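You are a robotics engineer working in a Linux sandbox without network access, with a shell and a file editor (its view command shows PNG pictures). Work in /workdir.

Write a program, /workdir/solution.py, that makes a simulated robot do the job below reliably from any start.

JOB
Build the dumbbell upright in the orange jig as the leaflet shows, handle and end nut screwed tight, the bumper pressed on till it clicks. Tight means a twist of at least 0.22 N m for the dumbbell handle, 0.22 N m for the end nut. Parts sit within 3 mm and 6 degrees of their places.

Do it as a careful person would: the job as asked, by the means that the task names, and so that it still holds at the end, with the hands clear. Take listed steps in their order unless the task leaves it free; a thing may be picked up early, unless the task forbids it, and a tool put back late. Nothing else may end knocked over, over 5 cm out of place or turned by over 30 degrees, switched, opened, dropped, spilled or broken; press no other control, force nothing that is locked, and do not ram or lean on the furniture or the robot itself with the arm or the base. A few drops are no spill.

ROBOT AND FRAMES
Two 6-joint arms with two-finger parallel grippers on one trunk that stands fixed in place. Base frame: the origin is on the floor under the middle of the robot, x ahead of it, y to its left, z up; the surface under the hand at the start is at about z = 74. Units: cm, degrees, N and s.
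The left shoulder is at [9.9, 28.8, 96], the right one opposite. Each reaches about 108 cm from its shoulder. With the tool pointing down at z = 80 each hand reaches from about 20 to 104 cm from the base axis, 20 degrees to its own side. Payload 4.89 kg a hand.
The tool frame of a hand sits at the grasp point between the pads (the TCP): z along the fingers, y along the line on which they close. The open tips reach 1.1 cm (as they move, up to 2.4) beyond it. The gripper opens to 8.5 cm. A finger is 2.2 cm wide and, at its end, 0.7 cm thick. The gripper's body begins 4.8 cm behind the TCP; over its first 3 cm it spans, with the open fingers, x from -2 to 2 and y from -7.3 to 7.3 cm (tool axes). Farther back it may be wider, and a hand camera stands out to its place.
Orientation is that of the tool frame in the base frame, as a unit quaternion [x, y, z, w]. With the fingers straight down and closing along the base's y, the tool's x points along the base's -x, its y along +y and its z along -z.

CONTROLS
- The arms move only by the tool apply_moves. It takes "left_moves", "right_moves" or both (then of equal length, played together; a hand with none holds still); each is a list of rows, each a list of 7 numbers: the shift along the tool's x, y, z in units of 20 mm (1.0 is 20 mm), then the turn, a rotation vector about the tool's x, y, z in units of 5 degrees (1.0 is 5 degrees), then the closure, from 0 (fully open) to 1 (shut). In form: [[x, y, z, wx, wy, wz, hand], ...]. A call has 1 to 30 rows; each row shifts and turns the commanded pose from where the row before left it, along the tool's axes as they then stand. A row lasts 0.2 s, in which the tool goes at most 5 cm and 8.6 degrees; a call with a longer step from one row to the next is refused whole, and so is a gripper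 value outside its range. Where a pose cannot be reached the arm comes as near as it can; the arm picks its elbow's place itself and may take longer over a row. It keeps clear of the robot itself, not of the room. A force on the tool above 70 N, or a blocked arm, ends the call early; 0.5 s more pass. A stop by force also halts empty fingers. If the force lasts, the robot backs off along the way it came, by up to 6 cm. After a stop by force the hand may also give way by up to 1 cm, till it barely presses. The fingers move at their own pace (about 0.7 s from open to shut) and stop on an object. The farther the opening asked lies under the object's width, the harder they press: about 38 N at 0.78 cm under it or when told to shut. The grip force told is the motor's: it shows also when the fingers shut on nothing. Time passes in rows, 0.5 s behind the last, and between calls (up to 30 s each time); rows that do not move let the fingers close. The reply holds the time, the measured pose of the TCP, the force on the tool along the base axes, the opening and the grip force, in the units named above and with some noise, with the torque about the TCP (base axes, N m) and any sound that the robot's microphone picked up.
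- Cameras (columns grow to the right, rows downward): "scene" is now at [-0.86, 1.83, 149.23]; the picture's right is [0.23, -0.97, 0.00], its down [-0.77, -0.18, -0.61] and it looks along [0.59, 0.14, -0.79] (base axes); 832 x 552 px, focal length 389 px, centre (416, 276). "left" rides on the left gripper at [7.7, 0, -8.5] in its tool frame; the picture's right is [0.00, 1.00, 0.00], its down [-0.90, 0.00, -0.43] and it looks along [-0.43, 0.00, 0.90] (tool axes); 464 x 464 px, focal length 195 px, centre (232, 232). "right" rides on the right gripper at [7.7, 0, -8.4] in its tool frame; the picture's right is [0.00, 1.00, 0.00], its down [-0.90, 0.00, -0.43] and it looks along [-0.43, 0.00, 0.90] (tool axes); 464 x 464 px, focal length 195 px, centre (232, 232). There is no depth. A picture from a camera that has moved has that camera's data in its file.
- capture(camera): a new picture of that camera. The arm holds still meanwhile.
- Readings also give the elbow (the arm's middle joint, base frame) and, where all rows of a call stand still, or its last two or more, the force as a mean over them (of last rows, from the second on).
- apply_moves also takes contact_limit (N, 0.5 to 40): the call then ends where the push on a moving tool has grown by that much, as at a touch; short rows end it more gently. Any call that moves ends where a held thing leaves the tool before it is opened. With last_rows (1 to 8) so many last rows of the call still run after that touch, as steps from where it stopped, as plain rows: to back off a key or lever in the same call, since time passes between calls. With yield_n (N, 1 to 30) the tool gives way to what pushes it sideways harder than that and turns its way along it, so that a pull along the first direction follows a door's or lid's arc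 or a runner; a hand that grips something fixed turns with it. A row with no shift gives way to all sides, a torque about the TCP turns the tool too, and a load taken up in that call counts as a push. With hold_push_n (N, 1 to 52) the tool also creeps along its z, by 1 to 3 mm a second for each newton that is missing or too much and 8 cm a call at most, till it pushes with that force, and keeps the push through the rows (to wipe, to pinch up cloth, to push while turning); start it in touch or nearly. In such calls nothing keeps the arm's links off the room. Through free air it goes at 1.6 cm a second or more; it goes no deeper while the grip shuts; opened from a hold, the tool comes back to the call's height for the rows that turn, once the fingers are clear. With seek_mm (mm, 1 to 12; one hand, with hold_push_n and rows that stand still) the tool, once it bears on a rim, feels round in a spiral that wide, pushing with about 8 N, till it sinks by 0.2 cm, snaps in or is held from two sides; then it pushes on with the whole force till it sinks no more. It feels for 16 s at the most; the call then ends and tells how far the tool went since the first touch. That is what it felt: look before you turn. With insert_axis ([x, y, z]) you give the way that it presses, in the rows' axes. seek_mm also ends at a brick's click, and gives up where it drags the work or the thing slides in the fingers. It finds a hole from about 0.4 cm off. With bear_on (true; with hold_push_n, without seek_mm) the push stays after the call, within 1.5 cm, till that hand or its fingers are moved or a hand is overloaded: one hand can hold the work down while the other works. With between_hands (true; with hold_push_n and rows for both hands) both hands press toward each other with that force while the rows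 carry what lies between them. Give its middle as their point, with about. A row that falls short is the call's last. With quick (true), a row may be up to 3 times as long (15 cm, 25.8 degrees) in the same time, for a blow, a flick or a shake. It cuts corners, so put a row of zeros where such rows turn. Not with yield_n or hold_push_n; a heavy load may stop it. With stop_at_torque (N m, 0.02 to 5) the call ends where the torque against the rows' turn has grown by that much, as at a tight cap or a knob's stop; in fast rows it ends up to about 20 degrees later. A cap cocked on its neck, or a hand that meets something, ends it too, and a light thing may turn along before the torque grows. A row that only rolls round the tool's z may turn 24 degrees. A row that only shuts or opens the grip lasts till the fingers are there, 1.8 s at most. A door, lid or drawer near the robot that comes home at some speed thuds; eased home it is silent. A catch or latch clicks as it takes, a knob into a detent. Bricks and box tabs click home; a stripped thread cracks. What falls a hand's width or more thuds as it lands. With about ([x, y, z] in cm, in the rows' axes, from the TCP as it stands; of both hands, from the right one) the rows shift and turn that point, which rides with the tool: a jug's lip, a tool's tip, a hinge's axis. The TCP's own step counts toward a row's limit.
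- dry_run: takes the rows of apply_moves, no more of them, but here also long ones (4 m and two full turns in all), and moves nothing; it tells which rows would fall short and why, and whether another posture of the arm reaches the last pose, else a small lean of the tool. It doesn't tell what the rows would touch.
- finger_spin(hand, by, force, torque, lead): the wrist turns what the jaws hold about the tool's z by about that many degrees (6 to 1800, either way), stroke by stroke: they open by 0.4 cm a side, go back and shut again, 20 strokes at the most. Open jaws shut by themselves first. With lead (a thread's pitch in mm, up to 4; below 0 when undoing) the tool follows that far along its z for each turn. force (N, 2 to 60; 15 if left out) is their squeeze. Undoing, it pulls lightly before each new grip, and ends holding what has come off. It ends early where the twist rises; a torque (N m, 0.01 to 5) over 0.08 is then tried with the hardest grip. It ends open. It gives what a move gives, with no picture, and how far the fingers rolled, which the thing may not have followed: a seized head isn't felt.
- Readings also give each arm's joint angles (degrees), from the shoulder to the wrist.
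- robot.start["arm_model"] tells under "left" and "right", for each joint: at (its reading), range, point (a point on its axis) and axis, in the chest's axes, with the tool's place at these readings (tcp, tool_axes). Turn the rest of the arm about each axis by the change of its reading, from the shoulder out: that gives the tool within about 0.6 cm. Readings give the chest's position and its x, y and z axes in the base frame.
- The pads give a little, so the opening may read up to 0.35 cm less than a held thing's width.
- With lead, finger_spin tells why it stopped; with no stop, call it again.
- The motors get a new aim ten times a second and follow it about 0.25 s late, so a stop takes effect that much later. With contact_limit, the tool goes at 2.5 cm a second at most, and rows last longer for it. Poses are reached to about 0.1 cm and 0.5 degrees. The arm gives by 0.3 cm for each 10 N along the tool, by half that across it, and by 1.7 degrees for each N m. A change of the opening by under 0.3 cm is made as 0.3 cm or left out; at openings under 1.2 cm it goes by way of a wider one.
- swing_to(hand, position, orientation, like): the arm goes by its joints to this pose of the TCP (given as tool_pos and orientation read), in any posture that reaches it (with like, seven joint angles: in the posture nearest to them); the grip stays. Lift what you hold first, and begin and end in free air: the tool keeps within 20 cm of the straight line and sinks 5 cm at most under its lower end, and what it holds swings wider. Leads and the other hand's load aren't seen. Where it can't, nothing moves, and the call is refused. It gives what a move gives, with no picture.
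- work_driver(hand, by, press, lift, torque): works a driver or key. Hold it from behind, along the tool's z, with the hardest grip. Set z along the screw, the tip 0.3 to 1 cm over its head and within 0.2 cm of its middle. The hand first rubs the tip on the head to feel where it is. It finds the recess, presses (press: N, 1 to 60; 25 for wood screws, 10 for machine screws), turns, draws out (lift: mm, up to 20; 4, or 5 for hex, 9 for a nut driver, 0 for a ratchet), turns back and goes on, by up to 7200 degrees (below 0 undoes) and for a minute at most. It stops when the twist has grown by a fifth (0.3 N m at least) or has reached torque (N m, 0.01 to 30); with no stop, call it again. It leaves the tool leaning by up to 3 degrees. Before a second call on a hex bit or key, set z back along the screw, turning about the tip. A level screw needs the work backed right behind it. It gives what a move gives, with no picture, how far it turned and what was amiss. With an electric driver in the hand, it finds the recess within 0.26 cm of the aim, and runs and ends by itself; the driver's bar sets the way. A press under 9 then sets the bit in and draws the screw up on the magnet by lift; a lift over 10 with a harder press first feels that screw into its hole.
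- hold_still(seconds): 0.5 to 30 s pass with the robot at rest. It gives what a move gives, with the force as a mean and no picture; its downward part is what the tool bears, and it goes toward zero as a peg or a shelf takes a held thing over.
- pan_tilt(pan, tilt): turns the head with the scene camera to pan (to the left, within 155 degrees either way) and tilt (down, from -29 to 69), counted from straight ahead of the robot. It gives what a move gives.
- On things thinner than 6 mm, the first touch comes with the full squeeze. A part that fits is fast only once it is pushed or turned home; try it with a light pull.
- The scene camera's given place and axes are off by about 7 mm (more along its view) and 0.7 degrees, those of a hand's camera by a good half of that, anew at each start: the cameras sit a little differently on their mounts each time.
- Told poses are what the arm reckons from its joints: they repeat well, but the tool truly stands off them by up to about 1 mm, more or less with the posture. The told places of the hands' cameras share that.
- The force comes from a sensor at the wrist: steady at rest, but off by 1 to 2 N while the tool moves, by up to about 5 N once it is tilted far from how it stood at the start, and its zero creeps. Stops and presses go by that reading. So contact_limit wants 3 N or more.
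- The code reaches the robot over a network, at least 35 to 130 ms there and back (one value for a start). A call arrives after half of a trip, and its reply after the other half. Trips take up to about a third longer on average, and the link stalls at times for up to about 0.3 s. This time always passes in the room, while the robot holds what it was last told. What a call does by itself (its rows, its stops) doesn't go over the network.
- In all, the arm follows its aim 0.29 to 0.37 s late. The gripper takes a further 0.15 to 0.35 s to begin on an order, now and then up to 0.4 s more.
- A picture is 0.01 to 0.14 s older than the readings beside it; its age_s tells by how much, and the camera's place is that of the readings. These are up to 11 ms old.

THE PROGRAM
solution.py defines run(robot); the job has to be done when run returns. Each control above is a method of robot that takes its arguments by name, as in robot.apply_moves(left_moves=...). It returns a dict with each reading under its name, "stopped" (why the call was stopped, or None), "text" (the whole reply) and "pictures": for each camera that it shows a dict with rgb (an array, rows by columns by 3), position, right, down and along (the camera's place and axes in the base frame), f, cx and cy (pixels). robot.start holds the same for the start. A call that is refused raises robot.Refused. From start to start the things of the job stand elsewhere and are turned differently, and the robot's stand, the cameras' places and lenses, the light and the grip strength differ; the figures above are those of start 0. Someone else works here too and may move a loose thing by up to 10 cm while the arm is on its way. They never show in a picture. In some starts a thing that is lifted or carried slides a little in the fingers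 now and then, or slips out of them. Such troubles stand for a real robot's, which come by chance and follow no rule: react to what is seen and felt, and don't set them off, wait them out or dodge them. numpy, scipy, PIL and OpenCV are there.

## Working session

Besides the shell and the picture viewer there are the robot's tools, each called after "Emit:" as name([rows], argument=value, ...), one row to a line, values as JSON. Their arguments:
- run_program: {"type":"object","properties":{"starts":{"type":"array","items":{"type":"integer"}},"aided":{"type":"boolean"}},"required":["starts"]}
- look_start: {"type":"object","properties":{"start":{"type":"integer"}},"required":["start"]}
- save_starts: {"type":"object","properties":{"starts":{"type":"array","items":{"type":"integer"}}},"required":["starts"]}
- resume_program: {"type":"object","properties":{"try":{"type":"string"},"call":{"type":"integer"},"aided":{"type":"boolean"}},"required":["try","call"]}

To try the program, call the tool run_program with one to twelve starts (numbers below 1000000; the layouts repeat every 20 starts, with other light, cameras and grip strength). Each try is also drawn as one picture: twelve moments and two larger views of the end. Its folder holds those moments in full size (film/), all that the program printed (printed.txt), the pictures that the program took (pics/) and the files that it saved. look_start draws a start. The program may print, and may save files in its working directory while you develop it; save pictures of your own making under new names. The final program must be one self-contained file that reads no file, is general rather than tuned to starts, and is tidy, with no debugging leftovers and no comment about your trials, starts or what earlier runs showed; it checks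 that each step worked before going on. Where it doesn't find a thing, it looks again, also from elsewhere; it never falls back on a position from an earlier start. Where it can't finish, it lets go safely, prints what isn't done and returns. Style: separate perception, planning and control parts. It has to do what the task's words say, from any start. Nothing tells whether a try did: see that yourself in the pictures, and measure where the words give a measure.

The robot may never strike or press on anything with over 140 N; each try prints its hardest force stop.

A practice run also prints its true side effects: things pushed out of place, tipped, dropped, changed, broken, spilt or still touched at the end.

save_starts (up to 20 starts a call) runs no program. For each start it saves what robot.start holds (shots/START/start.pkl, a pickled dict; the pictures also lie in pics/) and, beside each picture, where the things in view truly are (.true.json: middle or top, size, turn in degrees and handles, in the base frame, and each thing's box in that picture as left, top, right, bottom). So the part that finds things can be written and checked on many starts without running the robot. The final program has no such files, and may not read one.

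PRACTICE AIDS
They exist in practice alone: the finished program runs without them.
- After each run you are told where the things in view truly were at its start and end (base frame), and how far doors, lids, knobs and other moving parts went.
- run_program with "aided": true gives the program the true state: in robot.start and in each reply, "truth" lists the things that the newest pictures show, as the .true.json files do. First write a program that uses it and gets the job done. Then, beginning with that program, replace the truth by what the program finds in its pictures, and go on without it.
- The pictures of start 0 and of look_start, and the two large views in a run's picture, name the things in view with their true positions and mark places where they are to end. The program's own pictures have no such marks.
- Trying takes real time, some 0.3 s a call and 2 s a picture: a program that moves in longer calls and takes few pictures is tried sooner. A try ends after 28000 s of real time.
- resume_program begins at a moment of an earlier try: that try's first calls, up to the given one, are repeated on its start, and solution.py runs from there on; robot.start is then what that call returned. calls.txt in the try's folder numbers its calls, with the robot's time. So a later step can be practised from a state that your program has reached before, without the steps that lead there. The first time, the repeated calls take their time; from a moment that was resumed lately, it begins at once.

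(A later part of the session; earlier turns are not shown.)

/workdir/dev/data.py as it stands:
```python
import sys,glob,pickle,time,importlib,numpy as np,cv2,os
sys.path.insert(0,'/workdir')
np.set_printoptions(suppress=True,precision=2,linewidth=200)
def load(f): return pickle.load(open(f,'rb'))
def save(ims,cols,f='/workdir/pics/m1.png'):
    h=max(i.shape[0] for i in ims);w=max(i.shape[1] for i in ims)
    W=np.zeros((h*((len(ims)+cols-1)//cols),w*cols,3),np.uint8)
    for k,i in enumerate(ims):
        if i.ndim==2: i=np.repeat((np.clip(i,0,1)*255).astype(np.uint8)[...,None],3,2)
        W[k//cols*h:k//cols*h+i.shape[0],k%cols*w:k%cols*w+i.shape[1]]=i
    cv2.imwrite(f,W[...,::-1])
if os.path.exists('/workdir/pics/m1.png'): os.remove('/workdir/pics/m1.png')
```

```bash
cd /workdir && cat src/40_job.py; cat dev/debug.py dev/v.py dev/falls.py dev/ed.py dev/py
```

```text
# ======================================================================================
# The job
# ======================================================================================

TIGHT = 0.42            # N m as read; well above what the job asks
ROLL_RANGE = 150.0
MOST_TRIES = 12         # for any one of the leaflet's steps


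class Job:
    def __init__(self, robot):
        self.robot, self.world = robot, World()
        self.arms = {side: Arm(robot, side) for side in SIDES}
        self.sides = []                         # the arms whose cameras are calibrated
        self.scene_offset = np.zeros(3)
        self.surveyed = False                   # nothing has been touched since the last survey

    # ---- getting about ----

    def travel(self, arm, goal, opening=None):
        for other in self.arms.values():
            if other is not arm:
                self.park(other)
        self.follow_route(arm, goal, opening)

    def follow_route(self, arm, goal, opening=None):
        width = arm.opening if opening is None else max(opening, arm.opening)
        route = Space(self.world, arm.side).route(arm.pose, goal, width, arm.hold and arm.hold.load)
        if opening is not None:
            arm.told_opening = opening
        for leg, pose in enumerate(route, 1):
            arm.go(pose, step=3.5 if arm.hold else 4.5, settle=int(leg == len(route)))

    def park(self, arm):
        if length(arm.pose[:3] - park_pose(arm.side)[:3]) > 3:
            self.follow_route(arm, park_pose(arm.side))

    # ---- looking ----

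    def scene_view(self):
        view = View(self.robot.capture(camera='scene')['pictures']['scene'], np.zeros(6), self.scene_offset)
        for arm in self.arms.values():
            view.hide_spheres(*arm_cover(arm.side, arm.pose, arm.opening))
        view.read_colours(lifted(level_grid((40, -25), (85, 35), 1.0), TABLE))
        return view

    def hand_view(self, arm, table_only=True):
        """A picture of the hand's camera; with table_only, the leaflet and the jig are left out of it."""
        world, view = self.world, View(arm.picture(), arm.mount, arm.offset)
        view.hide_spheres(*arm_cover(arm.side, arm.pose, arm.opening))
        past_the_hand = view.seen.copy()
        view.hide_leaflet(world.leaflet)
        view.hide_cylinders(world.tower(), 0.1)
        grid = table_grid(world, 1.5, 3.0)
        view.read_colours(lifted(grid[length(grid - view.position[:2]) < 40], TABLE))
        if not table_only:
            view.seen = past_the_hand
        return view

    def find_work_place(self):
        """Finds the table, the leaflet and the jig, if need be with the head turned."""
        world, (pan, tilt) = self.world, self.robot.start['head pan, tilt']
        for arm in self.arms.values():
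            arm.go(arm.at_height(max(arm.pose[2], CLEAR_HEIGHT + 3)))
            arm.go(park_pose(arm.side))
        for turn in (None, (pan + 15, tilt - 5), (pan - 15, tilt - 5), (0, 45)):
            if turn:
                self.robot.pan_tilt(pan=turn[0], tilt=turn[1])
            view = self.scene_view()
            world.table = find_table(view)
            world.leaflet = find_leaflet(view, table_grid(world, 1.0, 5.0))
            if world.leaflet is not None:
                view.hide_leaflet(world.leaflet)
                world.jig = find_jig(view, table_grid(world, 0.5, 3.0))
                if world.jig is not None:
                    return self.take_stock(view)
        raise Trouble('the jig or the leaflet was not found')

    def take_stock(self, view):
        """Lists the loose parts anew; those that are hidden from the scene camera are taken to lie as before."""
        world = self.world
        view.hide_leaflet(world.leaflet)
        view.hide_cylinders(world.tower(), 0.4)
        found = find_parts(view, table_grid(world, 0.5, 3.0), world, 0.35)
        for part in world.parts:
            same = [other for other in found if other.kind == part.kind]
            hidden = view.sample(view.seen, circle(2.0, TABLE + 1) + [*part.at, 0]).mean() < 0.8
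            if hidden and len(same) < world.wanted(part.kind) and all(length(o.at - part.at) > 3 for o in same):
                found.append(part)
        world.parts = found
        self.surveyed = True

    def survey(self):
        for arm in self.arms.values():
            self.park(arm)
        self.take_stock(self.scene_view())

    def calibrate(self):
        """Calibrates each hand's camera on the empty jig, and with that finds the jig exactly."""
        world = self.world
        for side in sorted(SIDES, key=lambda side: -SIDES[side] * world.jig[1]):
            arm, views = self.arms[side], []
            try:
                for pose in calibration_poses(world, side):
                    self.travel(arm, pose)
                    views.append(self.hand_view(arm, table_only=False))
                mount, jig, quality = calibrate(views, world.jig)
            except Trouble as trouble:
                print(f'the {side} camera is not calibrated: {trouble}')
                continue
            if quality < 0.6:
                continue
            if not self.sides:
                shift = jig[:2] - world.jig
                for xy in [world.jig, world.table, world.leaflet[:2], self.scene_offset[:2]]:
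                    xy += shift
                for part in world.parts:
                    part.at = part.at + shift
                world.jig_yaw = find_tabs(views, world.jig, jig[3])
            arm.calibrate(mount, lifted(world.jig, TABLE) - jig[:3])
            self.sides.append(side)
        if not self.sides:
            raise Trouble('no hand camera could be calibrated')

    def known(self, kind):
        return [part for part in self.world.parts if part.kind == kind]

    def search(self, kind):
        """Looks for a missing part: with the scene camera, then with the hands' cameras all over the table."""
        world = self.world
        if not self.surveyed:
            self.survey()
        for side, pose in search_poses(world, self.sides):
            if len(self.known(kind)) >= world.wanted(kind):
                return
            self.travel(self.arms[side], pose, FULL_OPENING)
            view = self.hand_view(self.arms[side])
            grid = table_grid(world, 0.5, 2.0)
            for part in find_parts(view, grid[length(grid - view.position[:2]) < 30], world, 0.45):
                if part.kind == kind and all(length(part.at - other.at) > 3 for other in world.parts):
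                    world.parts.append(part)
        if not self.known(kind):
            raise Trouble(f'no {kind} part was found')

    # ---- taking and setting down ----

    def take(self, grasp, choose):
        """Looks at a part from close by, and takes it with the grasp that choose() then gives."""
        world, part = self.world, grasp.part
        for _ in range(3):
            arm, look = self.arms[grasp.side], backed(grasp.pose, LOOK_DISTANCE)
            self.travel(arm, look, grasp.opening)
            view = self.hand_view(arm)
            if part not in follow_parts(view, world):
                self.surveyed = False
                raise Trouble(f'the {part.kind} part is not where it was')
            if part.kind in PLAIN_KINDS:
                self.check_kind(view, part)
            grasp = choose()
            if grasp is None:
                raise Trouble(f'there is no room to grip the {part.kind} part')
            if grasp.side == arm.side and length(backed(grasp.pose, LOOK_DISTANCE)[:3] - look[:3]) < 2.5:
                break
        else:
            raise Trouble(f'the {part.kind} part does not hold still')
        self.surveyed = False
        if abs(grasp.pose[3] - look[3]) > 15 or abs(grasp.pose[4] - look[4]) > 5:
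            self.travel(arm, backed(grasp.pose, LOOK_DISTANCE), grasp.opening)
        arm.told_opening = grasp.opening
        above = backed(grasp.pose, 7.0 if part.kind == 'handle' else 4.5)
        arm.go(above, step=2.5, settle=1)
        if arm.touch(grasp.pose, limit=6.0) and length(arm.position - grasp.pose[:3]) > 0.3:
            raise Trouble(f'the fingers met something above the {part.kind} part')
        grasp = grasp._replace(pose=np.array([*arm.position, *grasp.pose[3:]]))
        if not arm.grip(grip_width(part)):
            arm.set_opening(grasp.opening)
            raise Trouble(f'the fingers did not close on the {part.kind} part')
        world.parts.remove(part)
        arm.hold = Hold(grasp, grip_width(part), load_spheres(part, grasp.pose))
        arm.go(raised(arm.pose, CARRY_LIFT), step=1.6)
        return arm

    def check_kind(self, view, part):
        """Swaps the names of two grey parts if the close view shows that they were mixed up."""
        evidence = plain_evidence(view, part.at)
        kind = max((kind for kind in PLAIN_KINDS if self.world.wanted(kind)), key=evidence.get)
        if evidence[kind] > evidence[part.kind] + 0.25:
            for other in self.known(kind):
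                other.kind = part.kind
            mistaken, part.kind = part.kind, kind
            self.surveyed = True
            raise Trouble(f'what was taken for the {mistaken} is the {kind}')

    def set_down(self, arm, suits=lambda moved: True, stand=False):
        """Sets the held part down on a free place that suits."""
        world, grasp, avoid = self.world, arm.hold.grasp, []
        if stand:
            arm.go(arm.at_height(TABLE + HANDLE_BALANCE + CARRY_LIFT + 1), step=2.0)
        for _ in range(4):
            plan = plan_move(world, grasp, suits, stand, avoid) or plan_move(world, grasp, lambda _: True, stand, avoid)
            if plan is None:
                break
            moved, pose = plan
            self.travel(arm, raised(pose, CARRY_LIFT))
            arm.go(raised(pose, 2.0), step=1.5)
            arm.touch(raised(pose, -0.3), limit=4.0)
            if arm.position[2] < pose[2] + 0.8:
                arm.release(6.0 if moved.kind == 'handle' else grasp.opening)
                world.parts.append(moved)
                arm.go(backed(arm.pose, LOOK_DISTANCE), step=2.5)
                return
            avoid.append(moved.at)
            arm.go(raised(pose, CARRY_LIFT), step=1.5)
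        raise Trouble(f'there is no free place for the {grasp.part.kind} part')

    def relay(self, part, suits):
        """Moves a part, with any grasp of either arm, to a free place that suits."""
        world = self.world

        def choose():
            for pitches in [(0.0,)] + ([] if part.kind in ('head', 'handle') else [(-30.0, -15.0, 15.0, 30.0)]):
                grasps = filter(None, (best_grasp(world, side, part, pitches) for side in self.sides))
                for grasp in sorted(grasps, key=lambda grasp: grasp.cost):
                    if plan_move(world, grasp, suits):
                        return grasp
            return None
        grasp = choose()
        if grasp:
            self.set_down(self.take(grasp, choose), suits)
        return grasp is not None

    def make_room(self, part):
        """Moves away a neighbour of a part that can't be gripped."""
        for other in sorted(self.world.parts, key=lambda other: length(other.at - part.at))[1:4]:
            if length(other.at - part.at) < 16 and self.relay(other, lambda moved: length(moved.at - part.at) > 14):
                return
        raise Trouble(f'the {part.kind} part is out of reach')

    def stage_one(self):
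        """Moves one part that would be hard to reach past the upright handle.  False if there is none to move."""
        world = self.world
        for part in world.parts:
            if part.kind != 'handle' and not is_covered(world, part) and not easy_later(world, part, self.sides):
                if self.relay(part, lambda moved: easy_later(world, moved, self.sides, without=part)):
                    return True
        return False

    def stand_handle(self, handle):
        world = self.world

        def can_be_fitted(moved):
            return direct_grasp(world, moved, HANDLE_STEP, self.sides, without=handle) is not None

        def choose():
            grasp = stand_up_grasp(world, handle, self.sides)
            return grasp if grasp and plan_move(world, grasp, lambda _: True, stand=True) else None
        grasp = choose()
        if grasp:
            self.set_down(self.take(grasp, choose), can_be_fitted, stand=True)
        elif not self.relay(handle, lambda moved: stand_up_grasp(world, moved, self.sides, without=handle)):
            self.make_room(handle)

    # ---- fitting ----

    def aim(self, arm, step):
        """Looks at the held part and at the stack.  Returns the pose at which the part would sit in its place."""
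        world, grasp, kind = self.world, arm.hold.grasp, LEAFLET_ORDER[step]
        over = station(world, arm.side, step, station_yaws(world, arm.side, grasp.part, grasp.pose))
        if over is None:
            raise Trouble('the jig is out of reach')
        self.travel(arm, beside(over))
        view = self.hand_view(arm, table_only=False)
        under = (lifted(grasp.part.at, TABLE) - grasp.pose[:3]) @ tool_axes(grasp.pose) * [1, 0, 1]
        if kind not in ('head', 'handle'):
            expected = np.array([*(arm.position + arm.axes @ under), arm.pose[3] + grasp.part.yaw - grasp.pose[3], 0, 0, 0])
            held = measure(view, kind, expected, IN_HAND, (8, 5, 3, 2, 1.5))
            self.log('held', kind, ((held.state[:3] - expected[:3]) @ arm.axes), held.state[3:] - expected[3:], held.quality)
        target = world.jig
        if step > 1:
            stack = measure(view, 'boss' if kind == 'bumper' else LEAFLET_ORDER[step - 1], [*world.jig, seat_height(step - 1), world.nut_yaw, 0, 0, 0], ON_TABLE)
            self.log('stack', stack.state[:2] - world.jig, stack.state[6], stack.quality)
            if stack.quality > 0.45 and length(stack.state[:2] - world.jig) < 0.6:
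                target = stack.state[:2]
        return np.array([*(lifted(target, seat_height(step)) - tool_axes(over) @ under), *over[3:]])

    def bring(self, arm, step):
        """Lowers the held part onto its stud, or into the jig.  Returns how far above its seat it stands."""
        kind, rim = LEAFLET_ORDER[step], stud_tip(step) - seat_height(step)
        seat = self.aim(arm, step)
        for nudge in NUDGES:
            pose = seat + np.array([*(tool_axes(seat)[:2, :2] @ nudge), 0, 0, 0])
            arm.go_exactly(raised(pose, rim + 0.8))
            arm.touch(raised(pose, -0.3))
            height = arm.position[2] - seat[2]
            self.log('touch', kind, nudge, height, rim, arm.force, arm.torque, arm.position[:2] - pose[:2])
            if kind == 'head' and height > rim - 0.6:
                arm.play([arm.row()] * 5, hold_push_n=10.0, seek_mm=4)
                arm.take_pose_as_told()
                self.log('seek', arm.position - seat[:3], arm.stopped)
            if arm.position[2] - seat[2] < rim - ENTRY_DEPTH.get(kind, 0.6):
                self.world.set_on = True
                return arm.position[2] - seat[2]
            rim = max(rim, height)
            arm.go(arm.at_height(seat[2] + rim + 0.8), step=1.0)
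        raise Trouble(f'the {kind} part does not go on')

    def let_go(self, arm, width):
        """Opens the fingers and draws them up clear of the stack."""
        arm.release(max(width + 1.4, 3.0))
        top = max(cylinder[3] for cylinder in self.world.tower())
        arm.go(arm.at_height(max(arm.pose[2], top + tip_reach(arm.opening) + 2.0)), step=2.0)

    def regrip(self, arm, width, drop=0.0):
        """Opens, turns back as far as the wrist goes by whole flats, and grips again."""
        arm.release(width + 1.5)
        arm.take_pose_as_told()
        back = 60 * np.floor((ROLL_RANGE + 10 - posture(arm.side, arm.pose).roll[0]) / 60)
        if back > 0:
            arm.roll(-back, 20.0)
        arm.go_exactly(np.array([*self.axis, arm.pose[2] - drop, arm.pose[3], 0.0]))
        if not arm.grip(width):
            raise Trouble('the fingers did not close on the threaded part')

    def tighten(self, arm):
        """Turns on by small steps.  True once the twist is that of a tight thread."""
        for _ in range(16):
            twist = arm.torque[2] - self.free_torque
            self.log('twist', twist, arm.position[2])
            if twist > TIGHT:
                return True
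            if posture(arm.side, arm.pose).roll[0] < -ROLL_RANGE - 8:
                break
            arm.roll(float(np.clip((TIGHT + 0.05 - twist) * 20, 2, 6)), 2.0)
        return False

    def screw(self, arm, step, height):
        """Screws the gripped handle or nut down, stroke by stroke, till it is tight."""
        kind, width = LEAFLET_ORDER[step], arm.hold.width
        self.axis, seated = arm.position[:2].copy(), arm.position[2] - height
        self.free_torque, arm.hold = arm.torque[2], None
        for stroke in range(14):
            room = posture(arm.side, arm.pose).roll[0] + ROLL_RANGE
            stiff = not arm.roll(room, 7.0, hold_push_n=4.0, stop_at_torque=0.1)
            height = arm.position[2] - seated
            self.log('stroke', kind, room, stiff, height, arm.torque[2] - self.free_torque, arm.force, arm.stopped)
            if stroke < 2 and not stiff:
                arm.take_pose_as_told()
                z = arm.pose[2]
                for dz in (0.0, 0.15, 0.3, 0.0):
                    arm.move(arm.at_height(z + dz), step=0.15)
                    self.log('pull', dz, arm.position[2] - z, arm.force)
            by_stud = kind == 'handle' and width < 2
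            if stiff and not by_stud and self.tighten(arm):
                self.world.nut_yaw = arm.pose[3]
                self.let_go(arm, width)
                if height > 0.3:
                    raise Trouble(f'the {kind} is tight but not down')
                return
            drop = 0.0
            if by_stud and (stiff or stroke >= 1):
                width, drop = 2 * COLLAR[2], COLLAR_GRIP_DROP
            self.regrip(arm, width, drop)
            seated -= drop
            self.free_torque = arm.torque[2]
        raise Trouble(f'the {kind} does not get tight')

    def press(self, arm, height):
        """Presses the gripped bumper home."""
        seated = arm.position[2] - height
        for force in (15, 30, 45):
            arm.play([arm.row()] * 10, hold_push_n=force)
            self.log('press', force, arm.position[2] - seated, arm.force, arm.heard, arm.opening)
            if 'click' in arm.heard:
                break
        arm.take_pose_as_told()
        self.let_go(arm, SHAPES['bumper'].width)

    def fit(self, part, step):
        world = self.world

        def choose():
            return direct_grasp(world, part, step, self.sides)
        arm = self.take(choose(), choose)
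        height = self.bring(arm, step)
        if part.kind in ('handle', 'nut'):
            self.screw(arm, step, height)
        elif part.kind == 'bumper':
            self.press(arm, height)
        else:
            self.let_go(arm, grip_width(part))
        world.built, world.set_on = step + 1, False

    def choose_part(self, kind):
        """Of two like discs, the lower stack gets the one that would be the harder to take later."""
        world = self.world
        return min(self.known(kind), key=lambda part: (is_covered(world, part), easy_later(world, part, self.sides),
                                                       -length(part.at - world.jig)))

    def advance(self):
        """Does the next thing toward the leaflet's next step."""
        world = self.world
        step, kind = world.built, LEAFLET_ORDER[world.built]
        if not self.known(kind):
            self.search(kind)
        part = self.choose_part(kind) if kind in DISCS else self.known(kind)[0]
        if kind == 'handle' and self.stage_one():
            return
        if part.lying:
            self.stand_handle(part)
        elif direct_grasp(world, part, step, self.sides):
            self.fit(part, step)
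        elif not self.relay(part, lambda moved: direct_grasp(world, moved, step, self.sides, without=part)):
            self.make_room(part)

    def recover(self):
        """Brings the hands into free air, empty, and looks at everything again."""
        for arm in self.arms.values():
            if arm.hold:
                self.set_down(arm)
            elif arm.pose[2] < CLEAR_HEIGHT + 3 and Space(self.world, arm.side).clearance(arm.pose, arm.opening)[0] < 1.2:
                arm.go(backed(arm.pose, 7.0), step=2.0)
        if not self.surveyed:
            self.survey()

    def build(self):
        self.find_work_place()
        self.calibrate()
        tries, step = 0, 0
        while self.world.built < len(LEAFLET_ORDER) and tries < MOST_TRIES:
            try:
                self.advance()
            except Trouble as trouble:
                print(f'step {step + 1}: {trouble}')
                self.recover()
            tries, step = (tries + 1) * (self.world.built == step), self.world.built

    def log(self, *_):
        pass


ENTRY_DEPTH = {'handle': 0.35, 'nut': -0.5, 'bumper': -0.5}
NUDGES = ((0, 0), (0.15, 0), (-0.15, 0), (0, 0.15), (0, -0.15), (0.3, 0), (-0.3, 0), (0, 0))
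COLLAR_GRIP_DROP = 1.25


def run(robot):
    job = Job(robot)
    try:
        job.build()
        for arm in job.arms.values():
            job.park(arm)
    except Trouble as trouble:
        print(f'stopped: {trouble}')
    left = LEAFLET_ORDER[job.world.built:]
    print('not fitted: ' + ', '.join(left) if left else 'the dumbbell is built')


# ---- debug hooks ----
import pickle as _pk, time as _time, copy as _copy, base64 as _b64
np.set_printoptions(suppress=True,precision=2,linewidth=250)
_L=open('log.txt','w'); _S={'n':0,'clock':0,'truth':None,'job':None,'calls':0}
def _fmt(x): return f'{x:.2f}' if isinstance(x,(float,np.floating)) else str(x)
def _log(*a): _L.write(f"{_S['clock']:6.1f} c{_S['calls']} "+' '.join(map(_fmt,a))+'\n'); _L.flush()
Job.log=lambda self,*a:_log(*a)
_print=print
def print(*a):
    _log('PRINT',*a)
    if not str(a[0]).startswith('step'): _print(*a)
class _Proxy:
    def __init__(s,r): s._r=r; s.start=r.start; s.Refused=r.Refused
    def __getattr__(s,n):
        f=getattr(s._r,n)
        def g(*a,**k):
            _S['calls']+=1; r=f(*a,**k); _S['clock']=r.get('clock',_S['clock']); _S['reply']=r
            if 'truth' in r: _S['truth']=r['truth']
            return r
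        return g
_read=Arm.read
def _r(self,reply):
    _read(self,reply)
    if self.heard or (self.stopped and 'as much as was asked' not in self.stopped and 'torque grew' not in self.stopped): _log('  !',self.side,(self.stopped or '').split(';')[0],self.heard,self.position,self.opening)
Arm.read=_r
def _state(j): return dict(world=j.world.__dict__|{'parts':[p.__dict__ for p in j.world.parts]},arms={s:(a.pose,a.opening,a.position,a.axes) for s,a in j.arms.items()},clock=_S['clock'],cal={s:(a.mount,a.offset) for s,a in j.arms.items()},sides=j.sides,scene_offset=j.scene_offset,truth=_S['truth'])
def _wrap(name):
    f=getattr(Job,name,None)
    if f is None: return
    def g(self,*a,**k):
        _S['job']=self; d=[(x.part.kind,x.part.at,x.side,x.pose,round(x.opening,1),round(x.gap,2)) if isinstance(x,Grasp) else (x.kind,x.at) if isinstance(x,Part) else x.side if isinstance(x,Arm) else x for x in a if not callable(x) and not isinstance(x,View)]
        if name=='advance': _pk.dump(_state(self),open(f"s{_S['calls']:03d}.pkl",'wb')); d=[self.world.built]
        _log(name,*[_fmt(y) for x in d for y in (x if isinstance(x,tuple) else [x])]); r=f(self,*a,**k)
        if name in('take_stock',): _log('  parts',' '.join(f"{p.kind[:3]}{p.at.round(1)}{p.score:.2f}" for p in self.world.parts))
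        if name=='calibrate': _log('  cal',self.world.jig,self.world.jig_yaw,[(x.mount,x.offset) for x in self.arms.values()])
        if name=='take': _log('  took',r.hold.grasp.part.at,r.hold.grasp.part.score,r.hold.grasp.pose,r.hold.grasp.gap,r.opening)
        if name=='set_down': _log('  put',self.world.parts[-1].at)
        return r
    setattr(Job,name,g)
for _n in ('advance','take','set_down','take_stock','calibrate','search','recover','make_room','stand_handle','examine','turn_up','inspect_stack'): _wrap(_n)
_vi=View.__init__
def _v(self,picture,mount,offset):
    _vi(self,picture,mount,offset); j=_S['job']; _S['n']+=1
    if j: _pk.dump(dict(P=picture,mount=mount,offset=offset,**_state(j)),open(f"v{_S['n']:03d}.pkl",'wb')); _log('  view',_S['n'])
View.__init__=_v
_run=run
def run(robot):
    if globals().get('RESUME'):
        o=_pk.loads(_b64.b64decode(RESUME)); _S['calls']=RESUME_CALL
        def restore(j):
            j.world.__dict__.update(o['world']); j.world.parts=[Part(**p) for p in o['world']['parts']]; j.sides=o['sides']; j.scene_offset=o['scene_offset']; _S['job']=j
            for s,a in j.arms.items(): a.calibrate(*o['cal'][s]); a.told_opening=a.opening
        Job.find_work_place=restore; Job.calibrate=lambda j:globals().get('after_resume',lambda j:None)(j)
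    _run(_Proxy(robot))
import sys,os,glob,pickle,numpy as np,cv2,types
sys.path.insert(0,'/workdir/dev')
from data import load,save
S=types.ModuleType('S'); sys.modules['S']=S
exec(compile(''.join(open(p).read() for p in sorted(glob.glob('/workdir/src/*.py'))),'S','exec'),S.__dict__)
globals().update({k:v for k,v in S.__dict__.items() if not k.startswith('__')})
class FakeArm:
    def __init__(s,side,t,o): s.side=side; s.pose,s.opening,s.position,s.axes=t[:4]; s.mount=o['mount']; s.offset=o['offset']; s.P=o['P']; s.hold=None
    def picture(s): return s.P
class FakeRobot:
    def __init__(s,P): s.P=P
    def capture(s,camera): return {'pictures':{camera:s.P}}
def job_of(f):
    o=load(f); j=Job.__new__(Job); j.world=World(); j.world.__dict__.update(o['world']); j.world.parts=[Part(**{k:v for k,v in p.items() if k in Part.__dataclass_fields__}) for p in o['world']['parts']]
    j.arms={s:FakeArm(s,t,o) for s,t in o['arms'].items()}; j.robot=FakeRobot(o['P']); j.scene_offset=o['offset']; j.sides=['left','right']
    scene=o['P']['rgb'].shape[1]>600
    arm=None if scene else min(j.arms.values(),key=lambda a:np.linalg.norm(a.position-o['P']['position']))
    return j,arm
def vw(run,n,table_only=True):
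    f=glob.glob(f'/workdir/runs/{run}/v{n:03d}.pkl')[0] if n is not None else run
    j,arm=job_of(f)
    return (j.scene_view() if arm is None else j.hand_view(arm,table_only)),j.world,arm
def overlay(v,Ps,size=300,pad=10,img=None):
    if not isinstance(Ps,list): Ps=[Ps]
    uv=v.project(Ps[0]); c=(uv.min(0)+uv.max(0))/2; h=int(max((uv.max(0)-uv.min(0)).max()/2+pad,20)); sc=size/(2*h)
    l,t=(c-h).astype(int); M=np.array([[sc,0,(-l+.5)*sc-.5],[0,sc,(-t+.5)*sc-.5]])
    src=v.rgb if img is None else np.repeat(img[...,None],3,2)
    im=cv2.warpAffine(src,M,(size,size),flags=cv2.INTER_CUBIC).clip(0,255).astype(np.uint8)
    for P,col in zip(Ps,[(0,255,255),(255,0,255),(255,255,0)]):
        for u in ((v.project(P)-[l,t]+.5)*sc-.5).round().astype(int):
            if 0<=u[0]<size and 0<=u[1]<size: im[u[1]:u[1]+2,u[0]:u[0]+2]=col
    return im
last={}
_orig=S.fit_edges
def _spy(views,images,model,start,*a):
    f=_orig(views,images,model,start,*a); last['P']=model(f.state,views[0])[0]; last['P0']=model(start,views[0])[0]; last['f']=f; last['img']=images[0]; return f
S.fit_edges=_spy
def rgb(v): return v.rgb.astype(np.uint8)
def dim(v): return (v.rgb*(0.5+0.5*v.seen[...,None])).astype(np.uint8)
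from v import *
import re
def falls(pat='020*'):
    for d in sorted(glob.glob('/workdir/runs/'+pat)):
        L=open(d+'/log.txt').read()
        for m in re.finditer(r'DROP (\w+) .*?(\{.*\})\n(?:.*view.*\n)*.*VIEWS \w+ (\[.*\])',L):
            t=eval(m.group(2)); ns=eval(m.group(3))
            if ns: yield d.split('/')[-1],m.group(1),t,ns
if __name__=='__main__':
    ims=[]
    for run,kind,t,ns in falls():
        if kind in('nut','bumper') and (t['tilt']>5 or len(ims)<6):
            for n in ns[:3]+[ns[0]]*(3-len(ns)):
                v,w,a=vw(run,n); im=overlay(v,np.array(t['centre'])+3*BALL,size=150,pad=0); im=((im/255.)**0.6*255).astype(np.uint8); cv2.putText(im,f"{kind[0]}{t['tilt']} {run[-2:]}",(2,12),0,.4,(255,255,0)); ims.append(im)
    save(ims,9)
def sub(f,a,b):
    p='/workdir/src/'+f; s=open(p).read(); assert s.count(a)>=1,(f,a); open(p,'w').write(s.replace(a,b))
def cut(f,a,b,new):
    p='/workdir/src/'+f; s=open(p).read(); i=s.index(a); j=s.index(b,i) if b else len(s); open(p,'w').write(s[:i]+new+s[j:])
#!/bin/bash
PYTHONPATH=/workdir/dev:$PYTHONPATH exec python "$@"
```

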